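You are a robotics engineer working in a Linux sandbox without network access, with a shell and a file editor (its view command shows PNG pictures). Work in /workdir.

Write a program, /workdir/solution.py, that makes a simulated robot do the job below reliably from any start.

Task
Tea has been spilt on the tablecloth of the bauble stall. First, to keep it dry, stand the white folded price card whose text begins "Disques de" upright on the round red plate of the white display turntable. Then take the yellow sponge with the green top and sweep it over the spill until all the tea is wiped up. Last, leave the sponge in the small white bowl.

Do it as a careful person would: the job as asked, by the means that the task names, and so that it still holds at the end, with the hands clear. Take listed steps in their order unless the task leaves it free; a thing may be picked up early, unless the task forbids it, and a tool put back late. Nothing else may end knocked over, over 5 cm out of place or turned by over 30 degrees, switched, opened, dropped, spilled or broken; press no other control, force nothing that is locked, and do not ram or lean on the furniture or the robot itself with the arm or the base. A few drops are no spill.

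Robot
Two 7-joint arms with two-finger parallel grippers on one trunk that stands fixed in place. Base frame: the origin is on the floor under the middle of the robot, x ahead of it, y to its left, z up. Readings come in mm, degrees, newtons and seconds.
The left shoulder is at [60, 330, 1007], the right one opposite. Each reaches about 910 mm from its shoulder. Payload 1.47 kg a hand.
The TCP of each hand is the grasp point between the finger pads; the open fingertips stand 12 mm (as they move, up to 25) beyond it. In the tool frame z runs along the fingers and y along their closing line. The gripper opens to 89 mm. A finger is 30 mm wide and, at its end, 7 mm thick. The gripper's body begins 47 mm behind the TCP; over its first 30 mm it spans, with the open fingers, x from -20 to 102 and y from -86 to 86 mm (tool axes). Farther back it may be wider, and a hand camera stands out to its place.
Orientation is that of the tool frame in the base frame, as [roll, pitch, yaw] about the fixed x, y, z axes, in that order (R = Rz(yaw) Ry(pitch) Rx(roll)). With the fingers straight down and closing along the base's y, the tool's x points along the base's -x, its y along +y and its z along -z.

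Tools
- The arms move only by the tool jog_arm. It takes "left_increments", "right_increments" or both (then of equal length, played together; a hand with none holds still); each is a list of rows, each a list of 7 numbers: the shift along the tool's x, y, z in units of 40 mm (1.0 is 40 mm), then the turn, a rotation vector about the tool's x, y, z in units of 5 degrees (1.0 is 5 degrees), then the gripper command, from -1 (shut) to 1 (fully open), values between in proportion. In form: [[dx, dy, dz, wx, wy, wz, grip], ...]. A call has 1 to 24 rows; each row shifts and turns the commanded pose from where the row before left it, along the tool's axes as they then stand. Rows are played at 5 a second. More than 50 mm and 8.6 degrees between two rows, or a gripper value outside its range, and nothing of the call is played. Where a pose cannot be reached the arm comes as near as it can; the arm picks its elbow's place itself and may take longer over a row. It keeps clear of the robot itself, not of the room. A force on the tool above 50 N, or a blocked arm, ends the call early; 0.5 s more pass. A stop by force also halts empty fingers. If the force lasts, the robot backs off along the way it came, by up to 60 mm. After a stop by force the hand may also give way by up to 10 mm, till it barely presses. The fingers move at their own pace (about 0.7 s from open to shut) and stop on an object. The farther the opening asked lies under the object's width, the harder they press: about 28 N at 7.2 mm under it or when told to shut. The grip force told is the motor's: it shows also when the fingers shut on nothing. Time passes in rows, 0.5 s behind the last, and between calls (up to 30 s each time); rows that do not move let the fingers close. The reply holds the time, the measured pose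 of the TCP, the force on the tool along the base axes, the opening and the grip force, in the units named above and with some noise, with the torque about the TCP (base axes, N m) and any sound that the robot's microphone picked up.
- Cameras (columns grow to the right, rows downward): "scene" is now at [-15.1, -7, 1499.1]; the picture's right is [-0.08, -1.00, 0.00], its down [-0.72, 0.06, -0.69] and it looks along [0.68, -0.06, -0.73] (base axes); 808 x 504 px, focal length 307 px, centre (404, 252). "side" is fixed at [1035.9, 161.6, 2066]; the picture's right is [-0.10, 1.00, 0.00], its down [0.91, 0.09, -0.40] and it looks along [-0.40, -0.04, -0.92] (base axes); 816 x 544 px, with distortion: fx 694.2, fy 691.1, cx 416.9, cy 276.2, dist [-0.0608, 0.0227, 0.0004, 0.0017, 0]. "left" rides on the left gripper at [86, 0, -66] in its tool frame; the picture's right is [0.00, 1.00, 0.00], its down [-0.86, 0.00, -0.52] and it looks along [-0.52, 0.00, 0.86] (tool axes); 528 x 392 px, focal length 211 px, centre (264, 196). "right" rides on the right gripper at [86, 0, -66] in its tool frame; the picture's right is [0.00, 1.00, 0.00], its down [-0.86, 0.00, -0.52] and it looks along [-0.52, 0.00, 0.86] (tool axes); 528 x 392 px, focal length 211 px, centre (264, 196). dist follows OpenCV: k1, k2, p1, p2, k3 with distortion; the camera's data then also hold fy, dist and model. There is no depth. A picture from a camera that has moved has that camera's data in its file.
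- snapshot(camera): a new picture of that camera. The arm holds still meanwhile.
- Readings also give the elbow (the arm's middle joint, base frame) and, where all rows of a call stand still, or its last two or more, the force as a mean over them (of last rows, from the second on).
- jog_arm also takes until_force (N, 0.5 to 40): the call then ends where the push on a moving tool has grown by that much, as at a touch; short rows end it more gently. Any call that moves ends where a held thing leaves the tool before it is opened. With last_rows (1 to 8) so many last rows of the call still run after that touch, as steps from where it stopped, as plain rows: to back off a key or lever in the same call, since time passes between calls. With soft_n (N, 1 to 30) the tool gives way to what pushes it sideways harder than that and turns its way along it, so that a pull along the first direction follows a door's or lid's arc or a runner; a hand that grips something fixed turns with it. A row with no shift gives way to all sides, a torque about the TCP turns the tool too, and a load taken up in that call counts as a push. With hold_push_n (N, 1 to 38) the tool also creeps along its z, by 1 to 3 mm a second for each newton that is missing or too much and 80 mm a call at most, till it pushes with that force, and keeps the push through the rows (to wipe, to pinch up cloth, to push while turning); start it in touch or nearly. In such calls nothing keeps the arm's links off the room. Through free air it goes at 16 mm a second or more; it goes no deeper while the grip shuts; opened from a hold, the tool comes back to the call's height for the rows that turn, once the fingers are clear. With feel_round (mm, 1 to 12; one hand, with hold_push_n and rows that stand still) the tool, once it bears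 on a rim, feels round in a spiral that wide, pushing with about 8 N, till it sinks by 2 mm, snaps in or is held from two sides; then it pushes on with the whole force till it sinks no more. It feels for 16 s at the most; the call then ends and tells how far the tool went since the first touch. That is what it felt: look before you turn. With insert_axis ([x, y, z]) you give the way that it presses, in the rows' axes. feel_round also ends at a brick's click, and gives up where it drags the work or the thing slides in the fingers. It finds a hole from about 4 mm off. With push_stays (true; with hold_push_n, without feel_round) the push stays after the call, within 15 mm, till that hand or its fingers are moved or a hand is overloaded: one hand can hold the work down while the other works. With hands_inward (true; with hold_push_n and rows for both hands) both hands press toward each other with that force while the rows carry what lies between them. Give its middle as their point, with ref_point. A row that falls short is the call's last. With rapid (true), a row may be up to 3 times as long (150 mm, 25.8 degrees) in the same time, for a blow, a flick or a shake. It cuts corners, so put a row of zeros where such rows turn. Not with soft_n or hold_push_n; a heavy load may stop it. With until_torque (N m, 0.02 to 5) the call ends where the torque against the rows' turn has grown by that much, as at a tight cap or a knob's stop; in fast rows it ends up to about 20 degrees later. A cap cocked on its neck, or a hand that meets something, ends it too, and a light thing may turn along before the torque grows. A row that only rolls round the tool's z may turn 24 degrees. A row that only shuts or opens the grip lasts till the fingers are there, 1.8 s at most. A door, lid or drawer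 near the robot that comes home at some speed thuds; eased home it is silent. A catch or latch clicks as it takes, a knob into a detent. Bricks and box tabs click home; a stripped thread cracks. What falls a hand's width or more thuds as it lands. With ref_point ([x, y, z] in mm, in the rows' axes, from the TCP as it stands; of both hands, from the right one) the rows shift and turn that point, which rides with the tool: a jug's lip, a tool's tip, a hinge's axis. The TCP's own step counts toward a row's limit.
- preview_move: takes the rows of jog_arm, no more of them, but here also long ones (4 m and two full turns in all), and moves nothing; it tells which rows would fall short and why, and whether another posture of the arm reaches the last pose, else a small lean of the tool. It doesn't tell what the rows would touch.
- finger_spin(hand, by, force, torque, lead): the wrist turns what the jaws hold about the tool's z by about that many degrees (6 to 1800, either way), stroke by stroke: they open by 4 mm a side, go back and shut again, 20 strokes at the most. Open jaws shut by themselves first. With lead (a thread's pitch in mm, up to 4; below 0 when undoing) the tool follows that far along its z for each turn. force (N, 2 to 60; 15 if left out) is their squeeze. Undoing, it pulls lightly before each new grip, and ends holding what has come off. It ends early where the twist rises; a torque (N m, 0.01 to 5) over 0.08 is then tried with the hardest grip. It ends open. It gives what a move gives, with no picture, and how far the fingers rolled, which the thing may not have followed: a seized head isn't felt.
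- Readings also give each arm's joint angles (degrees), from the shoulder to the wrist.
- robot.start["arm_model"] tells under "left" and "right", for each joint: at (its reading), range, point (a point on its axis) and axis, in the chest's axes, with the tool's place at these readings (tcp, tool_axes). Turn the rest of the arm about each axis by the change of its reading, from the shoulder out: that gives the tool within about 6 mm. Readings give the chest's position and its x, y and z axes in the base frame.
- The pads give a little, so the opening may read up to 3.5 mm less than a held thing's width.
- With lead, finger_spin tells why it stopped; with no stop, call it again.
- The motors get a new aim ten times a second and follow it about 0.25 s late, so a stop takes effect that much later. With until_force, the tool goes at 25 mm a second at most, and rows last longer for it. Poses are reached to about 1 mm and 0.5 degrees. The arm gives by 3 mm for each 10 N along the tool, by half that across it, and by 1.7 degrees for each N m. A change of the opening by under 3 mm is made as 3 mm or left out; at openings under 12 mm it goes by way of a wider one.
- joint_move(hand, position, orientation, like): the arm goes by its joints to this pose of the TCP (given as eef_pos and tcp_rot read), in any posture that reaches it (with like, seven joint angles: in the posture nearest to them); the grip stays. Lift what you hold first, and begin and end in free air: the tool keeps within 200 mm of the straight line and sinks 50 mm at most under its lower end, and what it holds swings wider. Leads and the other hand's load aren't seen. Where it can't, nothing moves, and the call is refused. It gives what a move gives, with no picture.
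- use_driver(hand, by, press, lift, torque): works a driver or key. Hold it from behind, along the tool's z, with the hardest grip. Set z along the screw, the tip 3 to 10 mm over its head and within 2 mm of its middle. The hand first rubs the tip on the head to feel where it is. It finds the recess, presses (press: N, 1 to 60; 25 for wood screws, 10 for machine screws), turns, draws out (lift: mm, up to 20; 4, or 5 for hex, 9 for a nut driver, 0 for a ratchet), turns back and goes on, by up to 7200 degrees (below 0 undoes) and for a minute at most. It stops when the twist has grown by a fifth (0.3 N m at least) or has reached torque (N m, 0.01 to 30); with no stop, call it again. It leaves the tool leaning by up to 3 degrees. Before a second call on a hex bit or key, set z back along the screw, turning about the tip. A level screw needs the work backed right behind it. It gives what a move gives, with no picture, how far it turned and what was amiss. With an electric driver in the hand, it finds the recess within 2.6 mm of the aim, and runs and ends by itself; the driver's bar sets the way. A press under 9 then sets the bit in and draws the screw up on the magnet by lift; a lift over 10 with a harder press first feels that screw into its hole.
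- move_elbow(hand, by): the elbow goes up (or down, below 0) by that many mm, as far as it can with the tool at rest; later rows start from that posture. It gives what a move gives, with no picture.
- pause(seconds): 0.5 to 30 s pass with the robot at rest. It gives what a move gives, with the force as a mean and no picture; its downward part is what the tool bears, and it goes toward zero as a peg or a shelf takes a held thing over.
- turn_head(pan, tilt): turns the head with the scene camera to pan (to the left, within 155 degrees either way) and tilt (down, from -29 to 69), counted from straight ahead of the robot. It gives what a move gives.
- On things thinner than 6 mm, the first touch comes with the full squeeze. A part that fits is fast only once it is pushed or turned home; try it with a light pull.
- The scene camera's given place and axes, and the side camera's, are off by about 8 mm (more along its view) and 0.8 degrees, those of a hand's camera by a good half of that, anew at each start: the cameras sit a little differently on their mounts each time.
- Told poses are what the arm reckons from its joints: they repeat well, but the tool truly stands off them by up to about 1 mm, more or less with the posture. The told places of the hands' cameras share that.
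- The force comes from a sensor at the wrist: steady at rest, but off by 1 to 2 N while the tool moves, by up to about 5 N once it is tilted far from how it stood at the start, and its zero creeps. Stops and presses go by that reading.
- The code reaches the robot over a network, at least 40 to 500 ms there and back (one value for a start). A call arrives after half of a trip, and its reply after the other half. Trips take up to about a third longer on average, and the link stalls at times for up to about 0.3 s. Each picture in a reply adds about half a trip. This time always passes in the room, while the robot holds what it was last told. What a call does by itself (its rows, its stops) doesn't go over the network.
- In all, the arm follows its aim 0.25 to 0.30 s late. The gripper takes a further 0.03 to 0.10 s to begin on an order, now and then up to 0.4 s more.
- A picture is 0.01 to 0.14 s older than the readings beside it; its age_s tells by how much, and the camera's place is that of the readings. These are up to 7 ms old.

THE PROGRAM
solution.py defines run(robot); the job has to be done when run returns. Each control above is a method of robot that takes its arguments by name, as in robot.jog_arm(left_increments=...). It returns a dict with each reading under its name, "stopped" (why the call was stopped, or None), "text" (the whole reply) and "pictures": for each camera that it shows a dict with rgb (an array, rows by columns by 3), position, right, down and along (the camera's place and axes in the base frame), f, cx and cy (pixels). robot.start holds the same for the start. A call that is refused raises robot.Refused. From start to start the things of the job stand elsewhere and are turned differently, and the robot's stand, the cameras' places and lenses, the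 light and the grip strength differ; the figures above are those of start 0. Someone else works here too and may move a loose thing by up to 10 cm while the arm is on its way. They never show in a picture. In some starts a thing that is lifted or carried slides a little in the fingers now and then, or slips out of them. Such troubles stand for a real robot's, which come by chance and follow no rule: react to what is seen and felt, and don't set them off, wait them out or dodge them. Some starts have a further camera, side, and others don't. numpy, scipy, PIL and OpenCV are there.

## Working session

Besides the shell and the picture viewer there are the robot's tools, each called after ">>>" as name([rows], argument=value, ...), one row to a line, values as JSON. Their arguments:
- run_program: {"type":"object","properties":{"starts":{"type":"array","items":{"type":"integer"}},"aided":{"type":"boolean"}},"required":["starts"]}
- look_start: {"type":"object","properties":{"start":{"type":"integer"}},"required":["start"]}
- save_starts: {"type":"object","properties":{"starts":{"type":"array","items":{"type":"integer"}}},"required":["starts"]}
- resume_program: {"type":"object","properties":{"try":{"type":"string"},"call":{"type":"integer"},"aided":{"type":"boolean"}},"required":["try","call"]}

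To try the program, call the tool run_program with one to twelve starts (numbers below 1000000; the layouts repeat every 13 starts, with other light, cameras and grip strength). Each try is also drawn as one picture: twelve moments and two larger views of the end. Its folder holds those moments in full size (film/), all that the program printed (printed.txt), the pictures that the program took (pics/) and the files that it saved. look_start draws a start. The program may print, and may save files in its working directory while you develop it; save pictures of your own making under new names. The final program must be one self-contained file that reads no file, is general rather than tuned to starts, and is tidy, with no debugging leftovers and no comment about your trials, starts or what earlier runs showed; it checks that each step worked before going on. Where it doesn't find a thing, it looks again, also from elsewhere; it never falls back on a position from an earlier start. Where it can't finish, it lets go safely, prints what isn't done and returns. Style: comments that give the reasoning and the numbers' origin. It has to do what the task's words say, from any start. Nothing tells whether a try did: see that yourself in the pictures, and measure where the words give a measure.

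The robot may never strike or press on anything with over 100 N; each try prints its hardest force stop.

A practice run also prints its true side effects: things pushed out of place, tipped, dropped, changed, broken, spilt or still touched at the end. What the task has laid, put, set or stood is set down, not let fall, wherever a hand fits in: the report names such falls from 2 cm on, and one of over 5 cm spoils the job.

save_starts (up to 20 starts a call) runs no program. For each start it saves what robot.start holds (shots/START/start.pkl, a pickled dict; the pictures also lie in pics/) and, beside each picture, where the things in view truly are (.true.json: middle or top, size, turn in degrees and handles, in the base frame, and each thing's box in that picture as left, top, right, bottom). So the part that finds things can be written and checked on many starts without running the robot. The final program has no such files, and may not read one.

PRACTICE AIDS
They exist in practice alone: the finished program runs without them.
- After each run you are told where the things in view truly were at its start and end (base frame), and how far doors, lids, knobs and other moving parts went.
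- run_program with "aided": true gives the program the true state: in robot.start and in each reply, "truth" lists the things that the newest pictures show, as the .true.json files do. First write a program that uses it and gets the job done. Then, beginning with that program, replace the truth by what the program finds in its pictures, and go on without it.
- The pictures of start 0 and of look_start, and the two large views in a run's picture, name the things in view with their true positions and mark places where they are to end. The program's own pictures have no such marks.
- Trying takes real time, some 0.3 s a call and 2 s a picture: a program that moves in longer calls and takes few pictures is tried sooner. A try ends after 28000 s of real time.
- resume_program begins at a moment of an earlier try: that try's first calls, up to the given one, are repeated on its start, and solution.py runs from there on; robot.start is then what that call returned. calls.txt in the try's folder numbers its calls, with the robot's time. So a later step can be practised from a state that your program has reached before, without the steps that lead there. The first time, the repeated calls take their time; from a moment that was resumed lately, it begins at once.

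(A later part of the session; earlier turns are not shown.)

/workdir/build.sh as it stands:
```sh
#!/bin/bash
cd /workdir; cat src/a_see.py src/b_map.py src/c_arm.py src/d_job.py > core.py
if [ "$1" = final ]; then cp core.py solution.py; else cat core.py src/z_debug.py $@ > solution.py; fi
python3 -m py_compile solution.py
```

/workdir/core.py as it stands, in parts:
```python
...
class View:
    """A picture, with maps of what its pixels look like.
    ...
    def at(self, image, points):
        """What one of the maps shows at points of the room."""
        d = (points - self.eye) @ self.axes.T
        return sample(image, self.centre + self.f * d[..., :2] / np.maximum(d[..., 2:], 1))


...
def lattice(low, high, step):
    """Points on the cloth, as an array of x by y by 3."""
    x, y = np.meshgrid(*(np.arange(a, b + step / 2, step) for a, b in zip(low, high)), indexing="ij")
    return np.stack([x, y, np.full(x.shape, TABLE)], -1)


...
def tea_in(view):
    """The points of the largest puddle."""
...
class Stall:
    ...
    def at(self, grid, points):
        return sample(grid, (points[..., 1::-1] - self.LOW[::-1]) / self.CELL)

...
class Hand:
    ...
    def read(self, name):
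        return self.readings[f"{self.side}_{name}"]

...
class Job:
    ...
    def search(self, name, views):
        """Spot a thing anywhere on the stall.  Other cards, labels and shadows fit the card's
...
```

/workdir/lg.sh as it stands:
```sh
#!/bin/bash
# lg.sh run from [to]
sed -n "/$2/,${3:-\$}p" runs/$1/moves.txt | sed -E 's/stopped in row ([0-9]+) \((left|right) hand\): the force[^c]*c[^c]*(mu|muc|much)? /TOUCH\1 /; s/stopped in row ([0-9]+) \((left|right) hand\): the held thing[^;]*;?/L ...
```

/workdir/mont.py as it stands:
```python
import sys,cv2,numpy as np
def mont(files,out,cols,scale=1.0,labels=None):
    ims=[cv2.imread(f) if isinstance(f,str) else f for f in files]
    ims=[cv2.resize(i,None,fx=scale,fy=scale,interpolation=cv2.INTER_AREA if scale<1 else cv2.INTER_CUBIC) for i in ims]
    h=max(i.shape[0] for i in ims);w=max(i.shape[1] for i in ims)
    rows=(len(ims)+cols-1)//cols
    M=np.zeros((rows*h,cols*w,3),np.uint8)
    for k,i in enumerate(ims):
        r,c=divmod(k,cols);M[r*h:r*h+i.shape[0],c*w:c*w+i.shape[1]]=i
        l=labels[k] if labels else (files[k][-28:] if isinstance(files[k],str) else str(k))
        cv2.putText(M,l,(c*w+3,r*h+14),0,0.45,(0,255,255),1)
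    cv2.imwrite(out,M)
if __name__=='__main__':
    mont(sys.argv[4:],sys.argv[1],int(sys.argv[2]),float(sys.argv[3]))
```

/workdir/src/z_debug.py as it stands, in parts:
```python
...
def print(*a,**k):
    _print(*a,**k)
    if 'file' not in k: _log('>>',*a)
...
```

```bash
cd /workdir && for s in 100 101 102 103 104 105 106 107 108 109 110 111; do echo "$s start $(stat -c %y runs/040_start$s/solution.py | cut -c12-19) pics-dir $(stat -c %y runs/040_start$s/pics | cut -c12-19) calls $(wc -l < runs/040_start$s/calls.txt)"; done; ls *.py | tr '\n' ' '; cat teaba.py
```

```text
100 start 03:19:40 pics-dir 03:41:53 calls 213
101 start 03:19:25 pics-dir 03:36:19 calls 149
102 start 03:19:08 pics-dir 03:23:53 calls 65
103 start 03:19:23 pics-dir 03:39:00 calls 166
104 start 03:19:45 pics-dir 03:40:19 calls 199
105 start 03:19:07 pics-dir 03:21:11 calls 59
106 start 03:19:43 pics-dir 03:33:18 calls 149
107 start 03:19:25 pics-dir 03:38:49 calls 167
108 start 03:19:45 pics-dir 03:37:11 calls 160
109 start 03:19:08 pics-dir 03:20:40 calls 48
110 start 03:19:25 pics-dir 03:35:32 calls 159
111 start 03:19:07 pics-dir 03:24:06 calls 86
core.py data.py ev.py exp.py exp_boom.py exp_drop.py exp_film.py exp_skimp.py exp_wipe.py lib0.py mkset.py mont.py mv.py o1.py see0.py show.py showlog.py slips.py sol_dbg_022.py solution.py sub.py summ.py t1.py t10.py t11.py t12.py t13.py t14.py t15.py t16.py t17.py t18.py t19.py t2.py t20.py t21.py t22.py t23.py t24.py t25.py t26.py t27.py t28.py t29.py t3.py t30.py t31.py t32.py t4.py t5.py t6.py t7.py t8.py t9.py teaba.py teapk.py x1.py """teaba.py runs... : top-down rectified before/after pictures of the spill"""
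import sys,re,glob,pickle,cv2,numpy as np,core as S
from mont import mont
ims=[];lab=[]
ds=[d for a in sys.argv[1:] for d in sorted(glob.glob(f'runs/{a}*'))]
for d in ds:
    L=pickle.load(open(d+'/log.pkl','rb')); T=open(d+'/moves.txt').read()
    V=[S.View(e['pic'],e['mount'],89,False) for e in L[10:14]]
    teas=[S.tea_in(v) for v in V]; k=int(np.argmax([len(t) for t in teas])); tea=teas[k]; c=tea.mean(0)
    P=S.lattice(c[:2]-110,c[:2]+110,1)[::-1,::-1]
    def top(v,e): return np.uint8(v.at(e['pic']['rgb'].astype(np.float32),P))[...,::-1].copy()
    ims.append(top(V[k],L[10+k])); lab.append(d[9:]+' before')
    m=list(re.finditer(r'pic (\d+) .*\n.*\n>> tea left',T))[-1]
    e=L[int(m[1])]; ims.append(top(S.View(e['pic'],e['mount'],47,True),e)); lab.append('after')
mont(ims,'view/m1.png',6,1.2,lab)
```

```bash
cd /workdir && export OMP_NUM_THREADS=1 OPENBLAS_NUM_THREADS=1 && ls runs/040_start107/pics | grep png | tr '\n' ' ' | cut -c1-900; cat runs/040_start107/pics/$(ls runs/040_start107/pics | grep json | tail -1); cat > teafin.py <<'E'
"""teafin.py runs... : before/after top-down pictures of the spill, from a try's pics/ alone"""
import sys,glob,json,cv2,numpy as np,core as S
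from mont import mont
def load(p):
    j=json.load(open(p[:-4]+'.json')); j['rgb']=cv2.imread(p)[...,::-1].copy(); return j
ims=[];lab=[]
for d in [d for a in sys.argv[1:] for d in sorted(glob.glob(f'runs/{a}*'))]:
    if 'Done' not in open(d+'/printed.txt').read(): print(d,'not done'); continue
    ps=[p for p in sorted(glob.glob(d+'/pics/*.png')) if p.endswith(('left.png','right.png')) and not p.split('/')[-1].startswith('000')]
    def V(p,full):
        j=load(p); return S.View(j,np.zeros(6),47 if full else 89,full),j
    first=[V(p,False) for p in ps[10:14]]
    teas=[S.tea_in(v) for v,_ in first]; k=int(np.argmax([len(t) for t in teas])); c=teas[k].mean(0)
    P=S.lattice(c[:2]-110,c[:2]+110,1)[::-1,::-1]
    top=lambda v,j: np.uint8(v.at(j['rgb'].astype(np.float32),P))[...,::-1].copy()
    last=[V(p,True) for p in ps[-9:]]
    near=S.lattice(c[:2]-70,c[:2]+70,5)
    sc=[v.at(v.clear,near).mean()+v.at(v.cloth,teas[k]).mean()*0.5-np.linalg.norm(v.eye-c)/2000 for v,_ in last]
    ims+=[top(*first[k]),top(*last[int(np.argmax(sc))])]; lab+=[d[9:]+' before','after']
mont(ims,'view/m1.png',6,1.1,lab)
E
python3 teafin.py 040
```

```text
000_left.png 000_right.png 000_scene.png 000_side.png 009_right.png 012_right.png 014_right.png 017_right.png 019_right.png 026_left.png 028_left.png 031_left.png 033_left.png 036_left.png 038_left.png 041_left.png 047_right.png 049_right.png 052_right.png 055_right.png 059_right.png 087_left.png 089_left.png 092_left.png 099_left.png 105_left.png 107_left.png 113_right.png 142_right.png 176_right.png 179_right.png 192_left.png 195_left.png 197_left.png 199_left.png 
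{"position": [544.0, 358.3, 1022.0], "right": [-0.1069, -0.9943, -0.0017], "down": [-0.9941, 0.1069, -0.0209], "along": [0.021, -0.0005, -0.9998], "f": 210.7, "cx": 264.0, "cy": 196.0, "age_s": 0.114}runs/040_start102 not done
runs/040_start105 not done
runs/040_start109 not done
runs/040_start111 not done
```

View /workdir/view/m1.png

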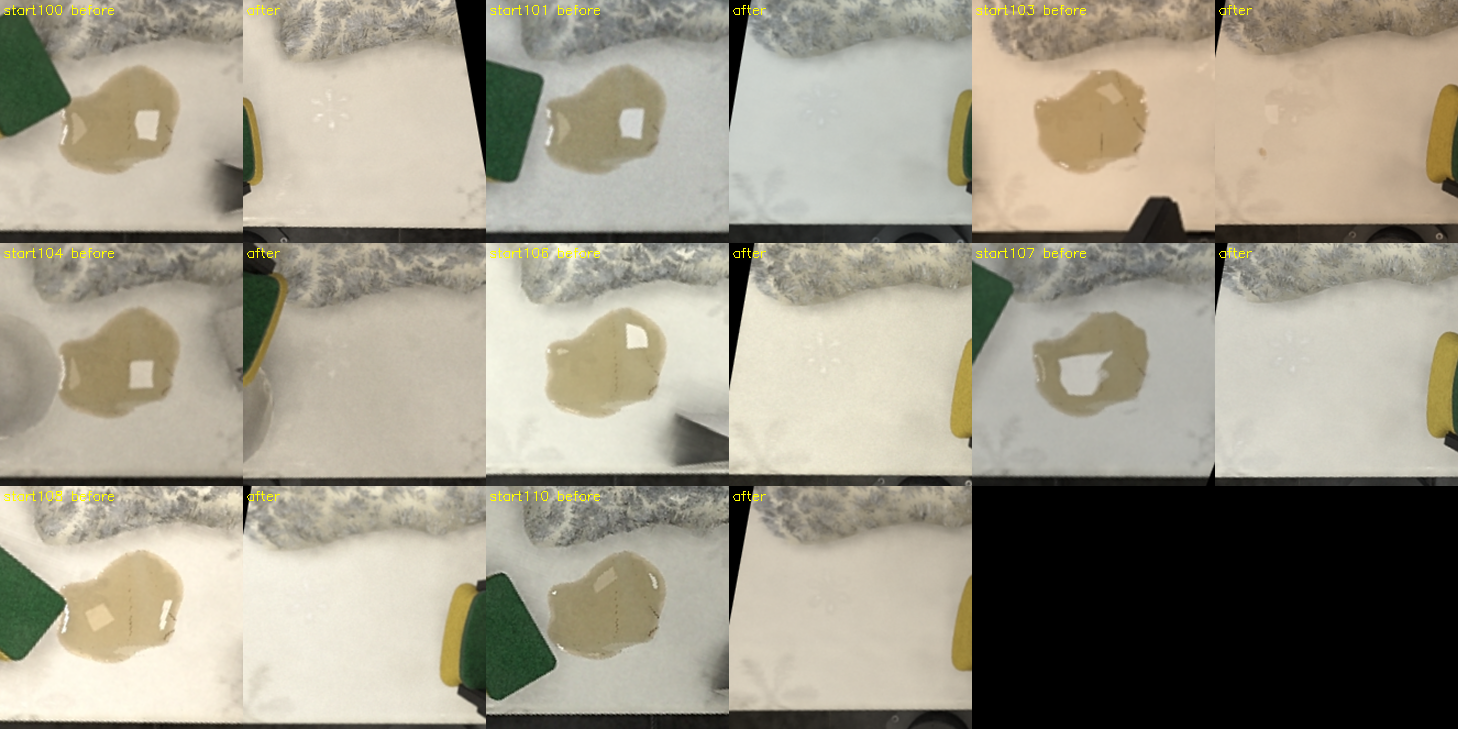

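```bash
cd /workdir && export OMP_NUM_THREADS=1 && python3 - <<'E'
import glob,cv2
from mont import mont
ps=[p for p in sorted(glob.glob('runs/040_start103/pics/*.png'))][-9:]
print([p[-13:] for p in ps])
mont([cv2.imread(p) for p in ps[1:7]],'view/m1.png',3,0.9,[p[-13:] for p in ps[1:7]])
E
sed -n 46,72p runs/040_start107/calls.txt | tr '\n' ';'
```

```text
['/105_left.png', '111_right.png', '139_right.png', '173_right.png', '176_right.png', '/190_left.png', '/192_left.png', '/194_left.png', '/196_left.png']
46 92.6 s jog_arm;47 92.9 s snapshot;48 94.4 s jog_arm;49 97.0 s jog_arm;50 101.3 s jog_arm;51 102.7 s jog_arm;52 108.5 s jog_arm;53 111.3 s jog_arm;54 112.3 s jog_arm;55 113.6 s pause;56 114.7 s jog_arm;57 117.3 s jog_arm;58 118.7 s jog_arm;59 121.5 s jog_arm;60 123.6 s jog_arm;61 125.2 s jog_arm;62 126.8 s jog_arm;63 128.4 s jog_arm;64 130.3 s jog_arm;65 134.8 s jog_arm;66 139.6 s joint_move;67 143.2 s jog_arm;68 143.6 s snapshot;69 145.9 s jog_arm;70 146.3 s snapshot;71 151.1 s jog_arm;72 151.5 s snapshot;
```

View /workdir/view/m1.png

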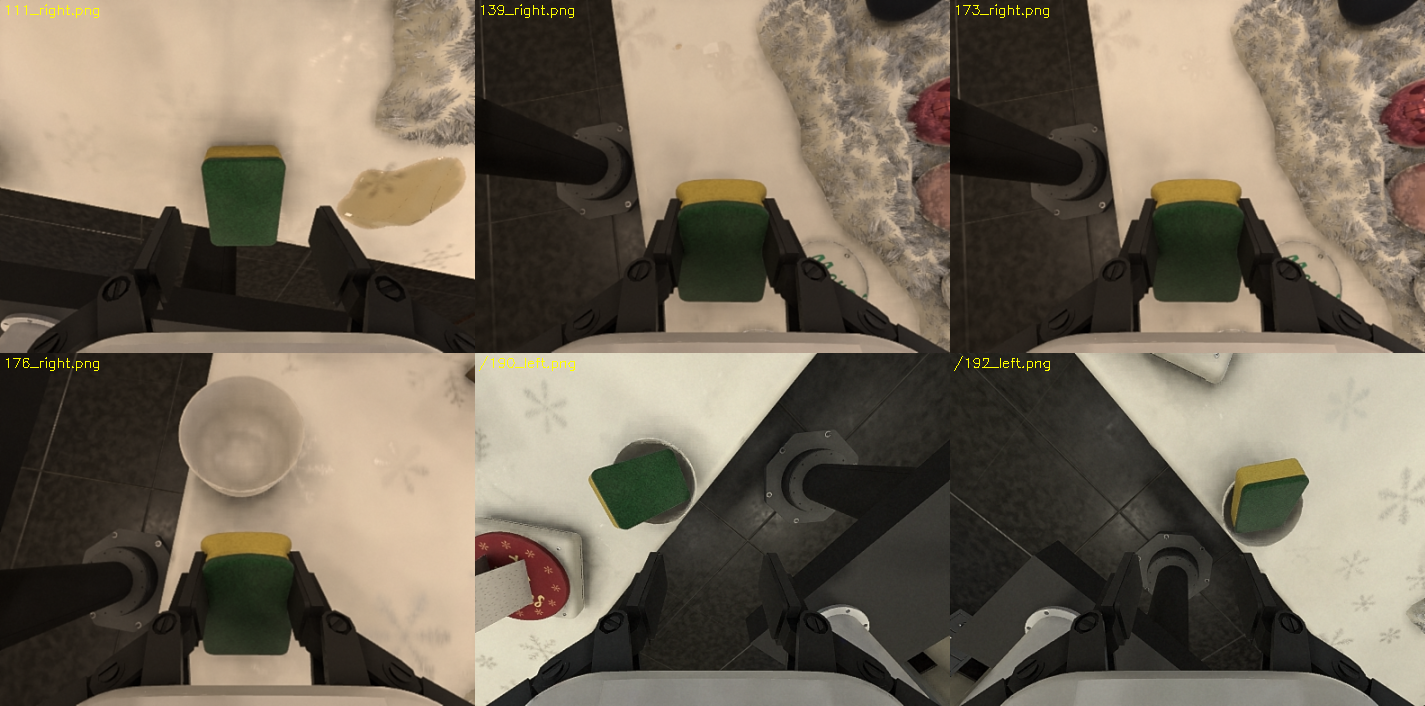

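```bash
cd /workdir && sed -i 's|sc=\[v.at(v.clear,near).mean()+v.at(v.cloth,teas\[k\]).mean()\*0.5-np.linalg.norm(v.eye-c)/2000 for v,_ in last\]|sc=[v.at(v.clear,near).mean()+v.at(v.cloth,teas[k]).mean()*0.5-np.linalg.norm(v.eye-c)/2000+0.03*i for i,(v,_) in enumerate(last)]|' teafin.py && ./build.sh && echo ok
```

```text
ok
```

>>> run_program(starts=[102,105,107,109,111], aided=true)

```text
start 102: the program ran to its end; ended at 302 s after 147 calls; force stops 0; side effects: none; picture: runs/041_start102/film.png
truly, at the start (base frame, mm): christmas disc price card middle [558.0, -246.0, 787.0], turned 161.0 degrees; turntable top [619.0, 379.0, 796.0], turned 158.0 degrees; sponge middle [531.0, -2.0, 766.0]; weighing bowl middle [640.0, 167.0, 774.0], turned 57.0 degrees; turntable plate middle [619.0, 379.0, 792.0], turned to 0.0 degrees (shut 0.0, open 360.0); display turntable middle [619.0, 379.0, 768.0], turned 158.0 degrees; bauble cap middle [764.0, 51.0, 795.0], turned -25.0 degrees; bauble middle [749.0, 20.0, 786.0], turned -25.0 degrees; bauble middle [741.0, -97.0, 814.0], turned -27.0 degrees; turntable switch middle [657.0, 452.0, 767.0], slid to 0.0 (shut 0.0, open 14.0); acrylic disc middle [644.0, -337.0, 751.0], turned -52.0 degrees; acrylic disc middle [567.0, -403.0, 751.0], turned -60.0 degrees; bauble cap middle [757.0, -65.0, 823.0], turned -27.0 degrees; bauble middle [753.0, -273.0, 790.0], turned -33.0 degrees; bauble middle [770.0, -203.0, 787.0], turned -32.0 degrees; wooden peg middle [463.0, -463.0, 746.0], turned -90.0 degrees
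truly, at the end (base frame, mm): christmas disc price card middle [619.0, 379.0, 833.0], turned -120.0 degrees; turntable top [619.0, 379.0, 796.0], turned 158.0 degrees; sponge middle [649.0, 175.0, 799.0]; weighing bowl middle [640.0, 167.0, 774.0], turned 57.0 degrees; wooden peg middle [463.0, -463.0, 746.0], turned -90.0 degrees; eighteen euro price card middle [535.0, -598.0, 753.0], turned -86.0 degrees; bauble cap middle [643.0, -630.0, 830.0], turned -56.0 degrees; bauble middle [629.0, -622.0, 797.0], turned -56.0 degrees; acrylic disc middle [600.0, -506.0, 751.0], turned -70.0 degrees; acrylic disc middle [567.0, -403.0, 751.0], turned -60.0 degrees; turntable plate middle [619.0, 379.0, 792.0], turned to 0.0 degrees (shut 0.0, open 360.0); speckled card stand middle [639.0, -610.0, 761.0], turned -89.0 degrees; display turntable middle [619.0, 379.0, 768.0], turned 158.0 degrees; turntable switch middle [657.0, 452.0, 767.0], slid to 0.0 (shut 0.0, open 14.0); bauble cap middle [642.0, -745.0, 831.0], turned -64.0 degrees; bauble middle [630.0, -739.0, 797.0], turned -64.0 degrees
truly, parts that move: turntable plate turns from 0 (shut) to 360 (open) degrees: 0 at the start, 0 to 0 on the way, 0 at the end; turntable switch slides from 0 (shut) to 14 (open) mm: 0 at the start, 0 to 0 on the way, 0 at the end; cash box key turns from 0 (shut) to 90 (open) degrees: 0 at the start, 0 to 0 on the way, 0 at the end
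Done.

start 105: the program ran to its end; ended at 249 s after 143 calls; force stops 0; side effects: none; picture: runs/041_start105/film.png
truly, at the start (base frame, mm): christmas disc price card middle [516.0, -231.0, 787.0], turned -59.0 degrees; turntable top [638.0, 385.0, 796.0], turned 72.0 degrees; sponge middle [710.0, 200.0, 766.0]; weighing bowl middle [560.0, 200.0, 774.0], turned -90.0 degrees; bauble middle [741.0, -47.0, 814.0], turned -27.0 degrees; acrylic disc middle [644.0, -287.0, 751.0], turned -52.0 degrees; acrylic disc middle [567.0, -353.0, 751.0], turned -60.0 degrees; bauble cap middle [757.0, -15.0, 823.0], turned -27.0 degrees; bauble middle [753.0, -223.0, 790.0], turned -33.0 degrees; bauble middle [770.0, -153.0, 787.0], turned -32.0 degrees; bauble cap middle [773.0, -193.0, 797.0], turned -33.0 degrees; wooden peg middle [463.0, -413.0, 746.0], turned -90.0 degrees; bauble cap middle [788.0, -123.0, 794.0], turned -32.0 degrees; bauble middle [749.0, 70.0, 786.0], turned -25.0 degrees; bauble middle [754.0, -303.0, 789.0], turned -36.0 degrees; bauble cap middle [776.0, -273.0, 795.0], turned -36.0 degrees
truly, at the end (base frame, mm): christmas disc price card middle [636.0, 384.0, 833.0], turned -79.0 degrees; turntable top [638.0, 385.0, 796.0], turned 72.0 degrees; sponge middle [573.0, 197.0, 799.0]; weighing bowl middle [560.0, 200.0, 774.0], turned -90.0 degrees; eighteen euro price card middle [535.0, -548.0, 753.0], turned -86.0 degrees; wooden peg middle [463.0, -413.0, 746.0], turned -90.0 degrees; bauble cap middle [643.0, -580.0, 830.0], turned -56.0 degrees; bauble middle [629.0, -572.0, 797.0], turned -56.0 degrees; acrylic disc middle [600.0, -456.0, 751.0], turned -70.0 degrees; bauble cap middle [642.0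, -695.0, 831.0], turned -64.0 degrees; speckled card stand middle [639.0, -560.0, 761.0], turned -89.0 degrees; bauble middle [630.0, -689.0, 797.0], turned -64.0 degrees; turntable plate middle [638.0, 385.0, 792.0], turned to 0.0 degrees (shut 0.0, open 360.0); acrylic disc middle [567.0, -353.0, 751.0], turned -60.0 degrees; display turntable middle [638.0, 385.0, 768.0], turned 72.0 degrees; dotted card stand middle [636.0, -682.0, 761.0], turned -95.0 degrees
truly, parts that move: turntable plate turns from 0 (shut) to 360 (open) degrees: 0 at the start, 0 to 0 on the way, 0 at the end; turntable switch slides from 0 (shut) to 14 (open) mm: 0 at the start, 0 to 0 on the way, 0 at the end
Done.

start 107: the program ran to its end; ended at 337 s after 167 calls; force stops 0; side effects: none; picture: runs/041_start107/film.png
truly, at the start (base frame, mm): christmas disc price card middle [524.0, -343.0, 787.0], turned -47.0 degrees; turntable top [588.0, 273.0, 796.0], turned 117.0 degrees; sponge middle [615.0, -33.0, 766.0]; weighing bowl middle [655.0, 100.0, 774.0], turned -96.0 degrees; turntable plate middle [588.0, 273.0, 792.0], turned to 0.0 degrees (shut 0.0, open 360.0); display turntable middle [588.0, 273.0, 768.0], turned 117.0 degrees; turntable switch middle [664.0, 304.0, 767.0], slid to 0.0 (shut 0.0, open 14.0); bauble cap middle [764.0, 1.0, 795.0], turned -25.0 degrees; acrylic disc middle [567.0, -453.0, 751.0], turned -60.0 degrees; bauble middle [741.0, -147.0, 814.0], turned -27.0 degrees; acrylic disc middle [644.0, -387.0, 751.0], turned -52.0 degrees; bauble middle [749.0, -30.0, 786.0], turned -25.0 degrees; bauble cap middle [757.0, -115.0, 823.0], turned -27.0 degrees; wooden peg middle [463.0, -513.0, 746.0], turned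 -90.0 degrees; bauble middle [753.0, -323.0, 790.0], turned -33.0 degrees; bauble middle [770.0, -253.0, 787.0], turned -32.0 degrees
truly, at the end (base frame, mm): christmas disc price card middle [588.0, 272.0, 833.0], turned 80.0 degrees; turntable top [588.0, 273.0, 796.0], turned 117.0 degrees; sponge middle [665.0, 108.0, 799.0]; weighing bowl middle [655.0, 100.0, 774.0], turned -96.0 degrees; wooden peg middle [463.0, -513.0, 746.0], turned -90.0 degrees; eighteen euro price card middle [535.0, -648.0, 753.0], turned -86.0 degrees; acrylic disc middle [567.0, -453.0, 751.0], turned -60.0 degrees; acrylic disc middle [600.0, -556.0, 751.0], turned -70.0 degrees; bauble cap middle [643.0, -680.0, 830.0], turned -56.0 degrees; bauble middle [629.0, -672.0, 797.0], turned -56.0 degrees; speckled card stand middle [639.0, -660.0, 761.0], turned -89.0 degrees; acrylic disc middle [669.0, -491.0, 751.0], turned -62.0 degrees; acrylic disc middle [644.0, -387.0, 751.0], turned -52.0 degrees; turntable plate middle [588.0, 273.0, 792.0], turned to 0.1 degrees (shut 0.0, open 360.0); bauble cap middle [642.0, -795.0, 831.0], turned -64.0 degrees; display turntable middle [588.0, 273.0, 768.0], turned 117.0 degrees
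truly, parts that move: turntable plate turns from 0 (shut) to 360 (open) degrees: 0 at the start, 0 to 0.1 on the way, 0.1 at the end; turntable switch slides from 0 (shut) to 14 (open) mm: 0 at the start, 0 to 0 on the way, 0 at the end
Looking again: the right arm fell short
Done.

start 109: the program ran to its end; ended at 430 s after 208 calls; force stops 0; side effects: none; picture: runs/041_start109/film.png
truly, at the start (base frame, mm): christmas disc price card middle [617.0, -298.0, 787.0], turned -56.0 degrees; turntable top [561.0, 309.0, 796.0], turned 44.0 degrees; sponge middle [594.0, -43.0, 766.0]; weighing bowl middle [580.0, 106.0, 774.0], turned -8.0 degrees; turntable plate middle [561.0, 309.0, 792.0], turned to 0.0 degrees (shut 0.0, open 360.0); turntable switch middle [613.0, 245.0, 767.0], slid to 0.0 (shut 0.0, open 14.0); display turntable middle [561.0, 309.0, 768.0], turned 44.0 degrees; wooden peg middle [463.0, -513.0, 746.0], turned -90.0 degrees; eighteen euro price card middle [535.0, -648.0, 753.0], turned -86.0 degrees; bauble cap middle [643.0, -680.0, 830.0], turned -56.0 degrees; bauble middle [629.0, -672.0, 797.0], turned -56.0 degrees; acrylic disc middle [600.0, -556.0, 751.0], turned -70.0 degrees; bauble cap middle [764.0, 1.0, 795.0], turned -25.0 degrees; bauble middle [749.0, -30.0, 786.0], turned -25.0 degrees; acrylic disc middle [567.0, -453.0, 751.0], turned -60.0 degrees; bauble cap middle [642.0, -795.0, 831.0], turned -64.0 degrees
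truly, at the end (base frame, mm): christmas disc price card middle [559.0, 305.0, 833.0], turned -59.0 degrees; turntable top [561.0, 309.0, 796.0], turned 45.0 degrees; sponge middle [590.0, 114.0, 800.0]; weighing bowl middle [580.0, 106.0, 774.0], turned -8.0 degrees; wooden peg middle [463.0, -513.0, 746.0], turned -90.0 degrees; eighteen euro price card middle [535.0, -648.0, 753.0], turned -86.0 degrees; acrylic disc middle [567.0, -453.0, 751.0], turned -60.0 degrees; acrylic disc middle [600.0, -556.0, 751.0], turned -70.0 degrees; bauble cap middle [643.0, -680.0, 830.0], turned -56.0 degrees; bauble middle [629.0, -672.0, 797.0], turned -56.0 degrees; turntable plate middle [561.0, 309.0, 792.0], turned to 0.7 degrees (shut 0.0, open 360.0); display turntable middle [561.0, 309.0, 768.0], turned 44.0 degrees; speckled card stand middle [639.0, -660.0, 761.0], turned -89.0 degrees; acrylic disc middle [669.0, -491.0, 751.0], turned -62.0 degrees; acrylic disc middle [644.0, -387.0, 751.0], turned -52.0 degrees; bauble cap middle [642.0, -795.0, 831.0], turned -64.0 degrees
truly, parts that move: turntable plate turns from 0 (shut) to 360 (open) degrees: 0 at the start, 0 to 0.7 on the way, 0.7 at the end; turntable switch slides from 0 (shut) to 14 (open) mm: 0 at the start, 0 to 0 on the way, 0 at the end
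Looking again: stopped in row 9 (right hand): the held thing left the tool; the commanded pose is now the meas
Looking again: the card had tumbled
Looking again: stopped in row 11 (left hand): the held thing left the tool; the commanded pose is now the meas
Done.

start 111: the program ran to its end; ended at 416 s after 192 calls; force stops 0; side effects: none; picture: runs/041_start111/film.png
truly, at the start (base frame, mm): christmas disc price card middle [554.0, -313.0, 787.0], turned 74.0 degrees; turntable top [632.0, 407.0, 796.0], turned -145.0 degrees; sponge middle [621.0, -41.0, 766.0]; weighing bowl middle [555.0, 166.0, 774.0], turned -93.0 degrees; bauble middle [741.0, -146.0, 814.0], turned -27.0 degrees; bauble cap middle [757.0, -115.0, 823.0], turned -27.0 degrees; bauble middle [749.0, -30.0, 786.0], turned -25.0 degrees; turntable plate middle [632.0, 407.0, 792.0], turned to 0.0 degrees (shut 0.0, open 360.0); bauble cap middle [764.0, 1.0, 795.0], turned -25.0 degrees; bauble middle [770.0, -253.0, 787.0], turned -32.0 degrees; acrylic disc middle [644.0, -387.0, 751.0], turned -52.0 degrees; display turntable middle [632.0, 407.0, 768.0], turned -145.0 degrees; bauble cap middle [788.0, -223.0, 794.0], turned -32.0 degrees; bauble cap middle [773.0, -293.0, 797.0], turned -33.0 degrees; bauble middle [753.0, -323.0, 790.0], turned -33.0 degrees; acrylic disc middle [567.0, -453.0, 751.0], turned -60.0 degrees
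truly, at the end (base frame, mm): christmas disc price card middle [632.0, 410.0, 833.0], turned -100.0 degrees; turntable top [632.0, 407.0, 796.0], turned -145.0 degrees; sponge middle [562.0, 175.0, 799.0]; weighing bowl middle [554.0, 166.0, 774.0], turned -93.0 degrees; wooden peg middle [463.0, -513.0, 746.0], turned -90.0 degrees; turntable switch middle [591.0, 478.0, 767.0], slid to 0.0 (shut 0.0, open 14.0); eighteen euro price card middle [535.0, -648.0, 753.0], turned -86.0 degrees; acrylic disc middle [567.0, -453.0, 751.0], turned -60.0 degrees; acrylic disc middle [600.0, -556.0, 751.0], turned -70.0 degrees; bauble cap middle [643.0, -679.0, 830.0], turned -56.0 degrees; turntable plate middle [632.0, 407.0, 792.0], turned to -0.1 degrees (shut 0.0, open 360.0); bauble middle [629.0, -672.0, 797.0], turned -56.0 degrees; display turntable middle [632.0, 407.0, 768.0], turned -145.0 degrees; speckled card stand middle [639.0, -660.0, 761.0], turned -89.0 degrees; acrylic disc middle [669.0, -491.0, 751.0], turned -62.0 degrees; acrylic disc middle [644.0, -387.0, 751.0], turned -52.0 degrees
truly, parts that move: turntable plate turns from 0 (shut) to 360 (open) degrees: 0 at the start, -0.1 to 0 on the way, -0.1 at the end; turntable switch slides from 0 (shut) to 14 (open) mm: 0 at the start, 0 to 0 on the way, 0 at the end; cash box key turns from 0 (shut) to 90 (open) degrees: 0 at the start, 0 to 0 on the way, 0 at the end; cash box lid turns from 0 (shut) to 105 (open) degrees: -0 at the start, -0 to -0 on the way, -0 at the end
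Looking again: stopped in row 14 (left hand): the held thing left the tool; the commanded pose is now the meas
Looking again: stopped in row 16 (left hand): the held thing left the tool; the commanded pose is now the meas
Done.
```

```bash
cd /workdir && for s in 102 105 107 109 111; do echo $s $(grep -o "rss .*" runs/041_start$s/moves.txt | tail -1) $(grep -o "rss .*" runs/041_start$s/moves.txt | sed "s/[^0-9 ]//g" | awk '{if($2>m)m=$2} END{print "max anon",m}'); done; echo; ./lg.sh 041_start107 'plan card' '/fit card 2/' | head -40
```

```text
102 rss ['288', '166'] max anon 196
105 rss ['288', '168'] max anon 195
107 rss ['285', '170'] max anon 193
109 rss ['292', '180'] max anon 196
111 rss ['293', '170'] max anon 198

   plan card right [ 524. -343.  817.  -46.   35.] None
45 t84.5 r 1  [517,-265,915] [-180,0,-1] [0,-0,-0] 61.9 0.1 q [-5,2,14,123,0,54,10]  
46 t87.3 r 10  [524,-341,872] [-179,-35,-46] [0,-0,-0] 61.9 0.1 q [-19,-1,24,141,-61,29,103]  
47 snap right pic 16 c[524,-343,787]y-47.0t0 s[615,-33,766] b[655,100,774]
   mounting right 10 1502 [-1.81  2.63  4.27  0.03  0.22  0.06] rss ['285', '149']
   fit card 1 0.75 [ 524.5 -343.   750. ] 133.8 err [0.5 0. ] 0.8 0.1s
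48 t89.2 r 1  [525,-343,862] [179,-34,-46] [0,-0,-0] 61.9 0.1 q [-19,0,24,141,-63,29,105]  
49 t91.7 r 8 {4} [523,-342,816] [179,-35,-45] [-0,0,-0] 61.9 0.0 q [-18,8,22,140,-77,30,118]  
50 t95.5 r 13  [523,-343,817] [179,-35,-46] [0,0,-0] 18.1 7.4 q [-18,8,22,140,-77,30,119]  c[524,-343,788]y-47.0t0 s[615,-33,766] b[655,100,774]
51 t97.0 r 3  [523,-343,857] [179,-35,-46] [0,0,0] 18.1 7.4 q [-18,1,23,141,-66,30,107]  c[523,-343,828]y-47.0t0 s[615,-33,766] b[655,100,774]
52 t103.4 r 24  [555,-119,857] [-180,-35,90] [-0,-0,0] 18.1 6.9 q [-5,46,17,78,-152,-55,80]  c[555,-119,828]y89.0t0 s[615,-33,766] b[655,100,774]
53 t106.3 r 16  [568,145,878] [179,-35,71] [0,-0,-0] 18.1 7.4 q [35,69,-5,25,-151,-58,134]  c[568,145,849]y70.0t0 s[615,-33,766] b[655,100,774]
54 t108.0 r 7  [568,148,879] [179,-35,71] [0,-0,0] 18.1 7.5 q [36,70,-5,23,-150,-58,135]  c[568,148,850]y70.0t0 s[615,-33,766] b[655,100,774]
>> Looking again: the right arm fell short
55 pause {'seconds': 0.5}
56 t110.5 r 1  [567,147,879] [180,-35,70] [-0,-0,0] 18.1 7.5 q [36,69,-6,24,-150,-58,135]  c[568,147,850]y70.0t0 s[615,-33,766] b[655,100,774]
57 t112.4 r 5  [540,109,866] [-179,-35,40] [0,0,0] 18.1 7.3 q [58,42,-30,78,-141,-31,153]  c[540,109,838]y40.0t0 s[615,-33,766] b[655,100,774]
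58 t113.8 r 3  [539,110,831] [-179,-35,39] [-0,0,0] 18.1 7.9 q [57,44,-27,81,-139,-26,151]  c[539,110,803]y39.0t0 s[615,-33,766] b[655,100,774]
59 t116.7 r 14 {2} [539,109,815] [-179,-34,39] [0,-0,0] 18.1 7.9 q [56,45,-26,82,-137,-24,149] TOUCH11 c[540,109,787]y39.0t0 s[615,-33,766] b[655,100,774]
60 t118.5 r 3  [539,109,815] [-179,-34,39] [-0,-0,0] 61.5 0.0 q [56,45,-26,82,-137,-24,149]  
61 t120.0 r 3  [539,109,870] [179,-34,40] [-0,-0,0] 61.5 0.1 q [60,43,-33,78,-138,-32,152]  
62 t121.4 r 3  [540,109,870] [179,-34,40] [0,-0,0] 61.5 0.2 q [60,43,-33,78,-138,-32,152]  
63 t122.9 r 3  [540,109,915] [179,-34,40] [0,-0,-0] 61.5 0.0 q [63,42,-38,73,-139,-39,156]  
64 t124.3 r 3  [540,108,1030] [-179,-34,39] [0,-0,0] 61.5 0.1 q [60,45,-46,51,-139,-60,164]  
65 t128.5 r 17  [411,-529,1028] [-179,-0,-19] [0,0,-0] 61.5 0.1 q [21,34,-80,90,-145,-84,139]  
66 t133.0 joint_move right [-4, -16, -22, 121, -6, 73, -4] None
67 t136.6 l 13  [443,47,926] [-179,-21,-24] [0,-0,0] 88.8 0.0 q [21,-8,16,140,-5,26,17]  
68 snap left pic 17 c[540,110,787]y39.0t0 s[615,-33,766] b[655,100,774]
   mounting left 8 1317 [-0.96  3.78 -0.83  0.25  0.13  0.14] rss ['285', '149']
69 t138.9 l 4  [454,195,919] [-179,-30,0] [0,-0,-0] 88.8 0.1 q [4,-21,16,157,-17,15,37]  
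70 snap left pic 18 c[540,110,787]y39.0t0 s[615,-33,766] b[655,100,774]
   mounting left 9 1860 [-0.71  3.87 -0.99  0.27  0.16  0.15] rss ['285', '151']
   fit card 2 0.84 [540.5 110.5 750. ] 39.2 err [0.5 0] 0.2 0.4s
   plan card left [540. 110. 813.  39.   0.] None
71 t142.9 l 9  [542,109,869] [180,-0,39] [0,-0,0] 61.9 0.2 q [3,19,23,111,-9,51,70]  
72 snap left pic 19 c[540,110,787]y39.0t0 s[615,-33,766] b[655,100,774]
   mounting left 10 2010 [-0.71  3.85 -1.    0.27  0.16  0.15] rss ['285', '149']
   fit card 1 0.75 [538.  109.5 750. ] 40.0 err [-2.  -0] 1.0 0.1s
73 t144.6 l 1  [537,110,857] [179,-0,40] [0,-0,0] 61.9 0.0 q [3,19,23,113,-9,49,71]  
74 t147.2 l 8 {4} [538,109,812] [179,-0,40] [0,-0,0] 61.9 0.1 q [4,24,21,114,-12,43,73]  
```

```bash
cd /workdir && ./lg.sh 041_start109 'plan card' '/plan sponge/' | grep -v mounting | cut -c1-170 | head -70
```

```text
   plan card right [ 616. -298.  817.  -56.   40.] None
44 t78.9 r 1  [621,-239,915] [-180,-0,3] [0,0,-0] 61.9 0.0 q [-15,23,28,97,-12,61,14]  
45 t82.0 r 12  [617,-297,873] [180,-40,-55] [-0,0,-0] 61.9 0.1 q [3,18,11,117,-61,47,113]  
46 snap right pic 16 c[617,-298,787]y-56.0t0 s[594,-43,766] b[580,106,774]
   fit card 1 0.63 [ 617. -298.  750.] 124.5 err [0. 0.] 0.5 0.1s
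47 t83.5 r 1  [615,-298,861] [-180,-39,-55] [0,0,0] 61.9 0.1 q [3,19,10,117,-62,46,115]  
48 t86.0 r 8 {4} [617,-298,816] [179,-39,-55] [-0,0,0] 61.9 0.1 q [5,24,9,116,-67,44,121]  
49 t90.2 r 13  [617,-298,816] [179,-39,-55] [0,0,0] 18.4 5.1 q [5,24,9,116,-67,44,121]  c[617,-298,788]y-56.0t0 s[594,-43,766] b[580,106,774]
50 t91.5 r 3  [617,-298,856] [179,-39,-55] [0,0,0] 20.4 0.2 q [4,20,10,117,-62,46,115]  
51 t97.2 r 24  [589,-168,857] [179,-39,80] [0,0,0] 18.4 5.0 q [-16,48,22,78,-151,-52,81]  c[590,-169,828]y80.0t0 s[594,-43,766] b[580,106,774]
52 t100.2 r 24  [676,-42,859] [-178,-39,64] [0,-0,0] 16.0 0.0 q [14,67,-9,36,-131,-59,108] LEFT9 the comma c[675,-40,811]y68.0t19 s[594,-43,766] b[580,106,774]
>> Looking again: LEFT9 the commanded pose is now the meas
53 pause {'seconds': 0.5}
54 pause {'seconds': 0.7}
55 t104.6 r 3  [676,-42,859] [-178,-39,64] [-0,0,0] 61.5 0.0 q [14,67,-9,36,-131,-59,108]  
56 t106.3 r 3  [674,-42,914] [179,-39,65] [0,0,0] 61.5 0.1 q [17,67,-21,28,-124,-67,113]  
57 t107.2 r 3  [675,-42,914] [-180,-39,65] [0,0,0] 61.5 0.0 q [16,68,-21,25,-124,-68,114]  
58 t108.8 r 3  [673,-42,923] [179,-39,65] [-0,0,0] 61.5 0.1 q [18,67,-27,26,-119,-69,113]  
59 t114.1 joint_move right [-4, -16, -22, 121, -6, 73, -3] None
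60 t117.4 r 12  [606,-137,917] [-179,-37,24] [0,-0,0] 61.5 0.0 q [19,8,3,131,30,2,-32]  
61 snap right pic 17 c[675,-39,810]y69.0t20 s[594,-43,766] b[580,106,774]
62 t119.6 r 4  [580,18,927] [180,-21,25] [0,0,0] 61.5 0.1 q [44,18,-10,107,0,33,10]  
63 snap right pic 18 c[675,-39,810]y69.0t20 s[594,-43,766] b[580,106,774]
   fit card 2 0.54 [671.5 -31.  750. ] 66.0 err [-3.5  8. ] -3.0 0.6s
64 t122.2 r 4  [670,-74,945] [-179,-6,25] [-0,0,0] 61.5 0.0 q [29,35,-9,73,6,65,-6]  
65 snap right pic 19 c[675,-39,810]y69.0t20 s[594,-43,766] b[580,106,774]
66 t125.0 r 6  [550,-51,912] [-179,-42,24] [-0,0,0] 61.5 0.1 q [64,9,-37,138,-17,-9,22]  
67 snap right pic 20 c[675,-39,810]y69.0t20 s[594,-43,766] b[580,106,774]
   fit card 4 0.52 [679.5 -31.5 750. ] 68.5 err [4.5 7] -0.5 1.2s
   tumbled 0.88 [674.5 -39.  810. ] [-0.23  0.26  0.94] c[675,-39,810]y69.0t20 s[594,-43 27 s
68 t156.8 r 8  [675,-34,910] [179,-15,65] [-0,0,0] 61.5 0.1 q [1,40,30,78,-11,54,-35]  
69 t157.9 r 1  [677,-34,886] [179,-15,65] [0,0,0] 61.5 0.0 q [1,42,30,79,-12,51,-35]  
70 t160.5 r 8 {4} [676,-35,839] [179,-14,65] [-0,0,0] 61.5 0.0 q [2,45,28,82,-13,46,-35]  
71 t164.9 r 13  [676,-35,839] [179,-14,65] [0,0,0] 18.4 6.0 q [2,45,28,82,-13,45,-35]  c[675,-39,810]y68.0t17 s[592,-43,766] b[580,106,774]
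72 t166.4 r 4  [676,-35,854] [-179,-14,65] [0,0,0] 18.4 5.7 q [2,44,29,80,-13,48,-35]  c[675,-39,824]y68.0t18 s[592,-43,766] b[580,106,774]
73 t167.6 r 2  [677,-35,879] [-179,-14,65] [-0,0,0] 18.4 6.2 q [1,42,29,79,-12,51,-35]  c[675,-39,850]y68.0t18 s[592,-43,766] b[580,106,774]
74 t170.5 r 10  [680,39,856] [-179,-29,30] [0,0,-0] 18.4 5.5 q [23,39,7,91,-11,19,8]  c[683,41,827]y33.0t10 s[592,-43,766] b[580,106,774]
75 t171.8 r 2  [679,40,832] [179,-29,30] [0,0,0] 18.4 5.9 q [25,41,6,91,-12,17,10]  c[682,42,802]y33.0t9 s[592,-43,766] b[580,106,774]
76 t174.5 r 14 {2} [679,40,818] [-179,-29,29] [0,0,0] 18.4 5.3 q [25,43,6,91,-12,15,10] TOUCH10 c[683,43,789]y33.0t3 s[592,-43,766] b[580,106,774]
77 t176.3 r 3  [679,40,819] [-179,-29,29] [0,0,0] 62.6 0.0 q [25,43,6,91,-12,15,10]  
78 t177.8 r 3  [679,39,874] [-179,-29,29] [0,0,0] 62.6 0.0 q [24,37,8,91,-11,21,8]  
>> Looking again: the card had tumbled
79 pause {'seconds': 0.5}
80 t180.5 r 3  [679,39,874] [-179,-29,29] [0,0,0] 62.6 0.0 q [24,37,7,91,-11,21,8]  
81 t181.9 r 3  [680,40,915] [179,-29,30] [0,0,0] 62.6 0.0 q [23,34,8,89,-10,27,8]  
82 t183.4 r 3  [678,40,1030] [179,-29,30] [0,0,0] 62.6 0.0 q [23,28,10,79,-8,43,5]  
83 t187.4 r 16  [411,-531,1027] [-179,0,-19] [0,0,0] 62.6 0.0 q [-8,-15,-19,121,-4,72,-5]  
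84 t188.4 joint_move right [-5, -15, -22, 121, -5, 73, -4] None
85 t193.0 l 15  [584,-20,928] [-179,-21,-25] [-1,-0,-0] 88.7 0.0 q [24,19,11,105,-12,34,18]  
86 snap left pic 21 c[683,43,787]y32.0t0 s[592,-43,766] b[580,106,774]
87 t195.9 l 4  [609,135,914] [179,-37,-24] [-2,-0,-1] 88.7 0.0 q [-2,10,23,132,9,0,-15]  
88 snap left pic 22 c[683,43,787]y32.0t0 s[592,-43,766] b[580,106,774]
   fit card 2 0.83 [683.5  43.5 750. ] 32.2 err [0.5 0] 0.2 0.6s
   plan card left [684.  44. 816.  32.  15.] None
89 t200.0 l 10  [683,41,873] [-179,-14,32] [-0,-0,0] 61.9 0.2 q [36,43,-12,73,-5,56,63]  
90 snap left pic 23 c[683,43,787]y32.0t0 s[592,-43,766] b[580,106,774]
   fit card 1 0.75 [682.5  44.5 750. ] 31.5 err [-0.5  1] -0.5 0.1s
91 t202.4 l 1  [682,45,857] [179,-15,31] [-1,-0,0] 61.9 0.0 q [38,43,-14,76,-3,53,62]  
92 t204.8 l 7 {4} [681,45,815] [180,-15,31] [-0,-0,0] 61.9 0.0 q [38,46,-14,78,-3,48,62]  
93 t208.4 l 13  [681,45,815] [180,-15,31] [-0,-0,0] 18.4 6.5 q [38,46,-14,78,-3,48,62]  c[682,45,788]y31.0t0 s[592,-43,766] b[580,106,774]
94 t209.7 l 3  [681,44,856] [180,-15,31] [-0,-0,0] 18.4 6.7 q [38,43,-14,76,-3,53,61]  c[682,44,829]y31.0t0 s[592,-43,766] b[580,106,774]
95 t212.6 l 24  [681,45,856] [-180,-14,-40] [-1,-0,0] 15.3 0.1 q [15,38,10,86,-2,41,-15] LEFT11 the comma c[690,43,787]y-28.0t0 s[592,-43,766] b[580,106,774]
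>> Looking again: LEFT11 the commanded pose is now the meas
96 pause {'seconds': 0.5}
97 pause {'seconds': 0.7}
98 t216.9 l 3  [681,45,856] [-180,-14,-40] [-1,-0,-0] 61.9 0.0 q [15,38,10,86,-2,41,-15]  
99 t218.3 l 3  [680,45,914] [-180,-14,-40] [-1,-0,-0] 61.5 0.1 q [15,34,10,82,-2,49,-15]  
100 t219.6 l 3  [585,-14,928] [-179,-21,-24] [-1,0,0] 61.9 0.1 q [29,19,5,106,-9,33,16]  
101 snap left pic 24 c[690,43,787]y-28.0t0 s[592,-43,766] b[580,106,774]
102 t222.6 l 4  [611,139,914] [179,-37,-24] [-2,-0,-0] 61.9 0.1 q [1,10,19,131,14,1,-19]  
```

```bash
cd /workdir && python3 - <<'E'
import glob,re
for d in sorted(glob.glob('runs/0[34]*/moves.txt')):
    T=open(d).read()
    if 'plan sponge' not in T: continue
    s=int(d.split('start')[1].split('/')[0])
    plans=re.findall(r'plan (card|sponge) (\w+) \[([^\]]*)\] (None|\[[^\]]*\])',T)
    flips=[]
    for l in T.split('\n'):
        m=re.search(r' ([lr]) \d+ .*\] ([\d.]+) ([\d.]+) q \[([^\]]*)\]',l)
        if m and float(m[3])>1.2:
            q=eval(m[4])
            if q[5]<-15 or abs(q[4])>130: flips.append(('c' if float(m[2])<30 else 's',q[3]))
    p=plans[0]
    print(s%13,d[5:-10],p[1][0],'lean',p[2].split()[-1],'direct' if p[3]=='None' else 'stop','flips',''.join(sorted({f[0] for f in flips})),min([f[1] for f in flips],default=''),'SHORT'*T.count('fell short'),'slips',T.count('Looking again: stopped')+T.count('slipped out'))
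E
```

```text
3 030_start29 r lean 35. direct flips c 23 SHORT slips 2
4 030_start30 l lean 25. direct flips    slips 0
5 030_start31 r lean 40. direct flips s 109  slips 3
6 030_start32 l lean 15. direct flips s 109  slips 0
7 030_start33 r lean 0. stop flips    slips 0
8 030_start34 l lean 35. direct flips s 91  slips 3
9 031_start35 l lean 25. direct flips s 111  slips 1
11 031_start37 l lean 30. direct flips    slips 1
12 031_start38 l lean 35. direct flips    slips 0
0 031_start39 r lean 0. stop flips s 125  slips 0
1 031_start40 l lean 20. direct flips s 140  slips 0
2 031_start41 l lean 15. direct flips    slips 1
10 031_start49 l lean 35. direct flips    slips 4
11 033_start37 l lean 30. direct flips    slips 1
12 033_start38 l lean 35. direct flips    slips 1
2 033_start41 l lean 15. direct flips    slips 2
9 034_start35 l lean 15. direct flips s 109  slips 0
0 034_start39 l lean 20. direct flips s 126  slips 0
2 034_start41 r lean 10. direct flips    slips 0
0 035_start52 r lean 0. stop flips s 129  slips 0
1 035_start53 l lean 20. direct flips s 119  slips 1
2 035_start54 l lean 15. direct flips    slips 0
3 035_start55 r lean 35. direct flips    slips 0
4 035_start56 l lean 25. direct flips    slips 3
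5 035_start57 r lean 40. direct flips    slips 1
0 036_start52 r lean 0. stop flips s 125  slips 0
6 036_start58 l lean 15. direct flips    slips 2
8 036_start60 l lean 35. direct flips s 95  slips 0
7 038_start59 r lean 0. stop flips    slips 3
9 038_start61 l lean 25. direct flips s 111  slips 2
10 038_start62 l lean 35. direct flips    slips 0
11 038_start63 l lean 30. direct flips    slips 0
12 038_start64 l lean 35. direct flips    slips 0
0 038_start65 r lean 0. stop flips s 127  slips 0
11 041_start102 l lean 30. direct flips    slips 0
1 041_start105 l lean 20. direct flips s 139  slips 0
3 041_start107 r lean 35. direct flips c 23 SHORT slips 0
5 041_start109 r lean 40. direct flips c 78  slips 2
7 041_start111 r lean 0. stop flips    slips 2
```

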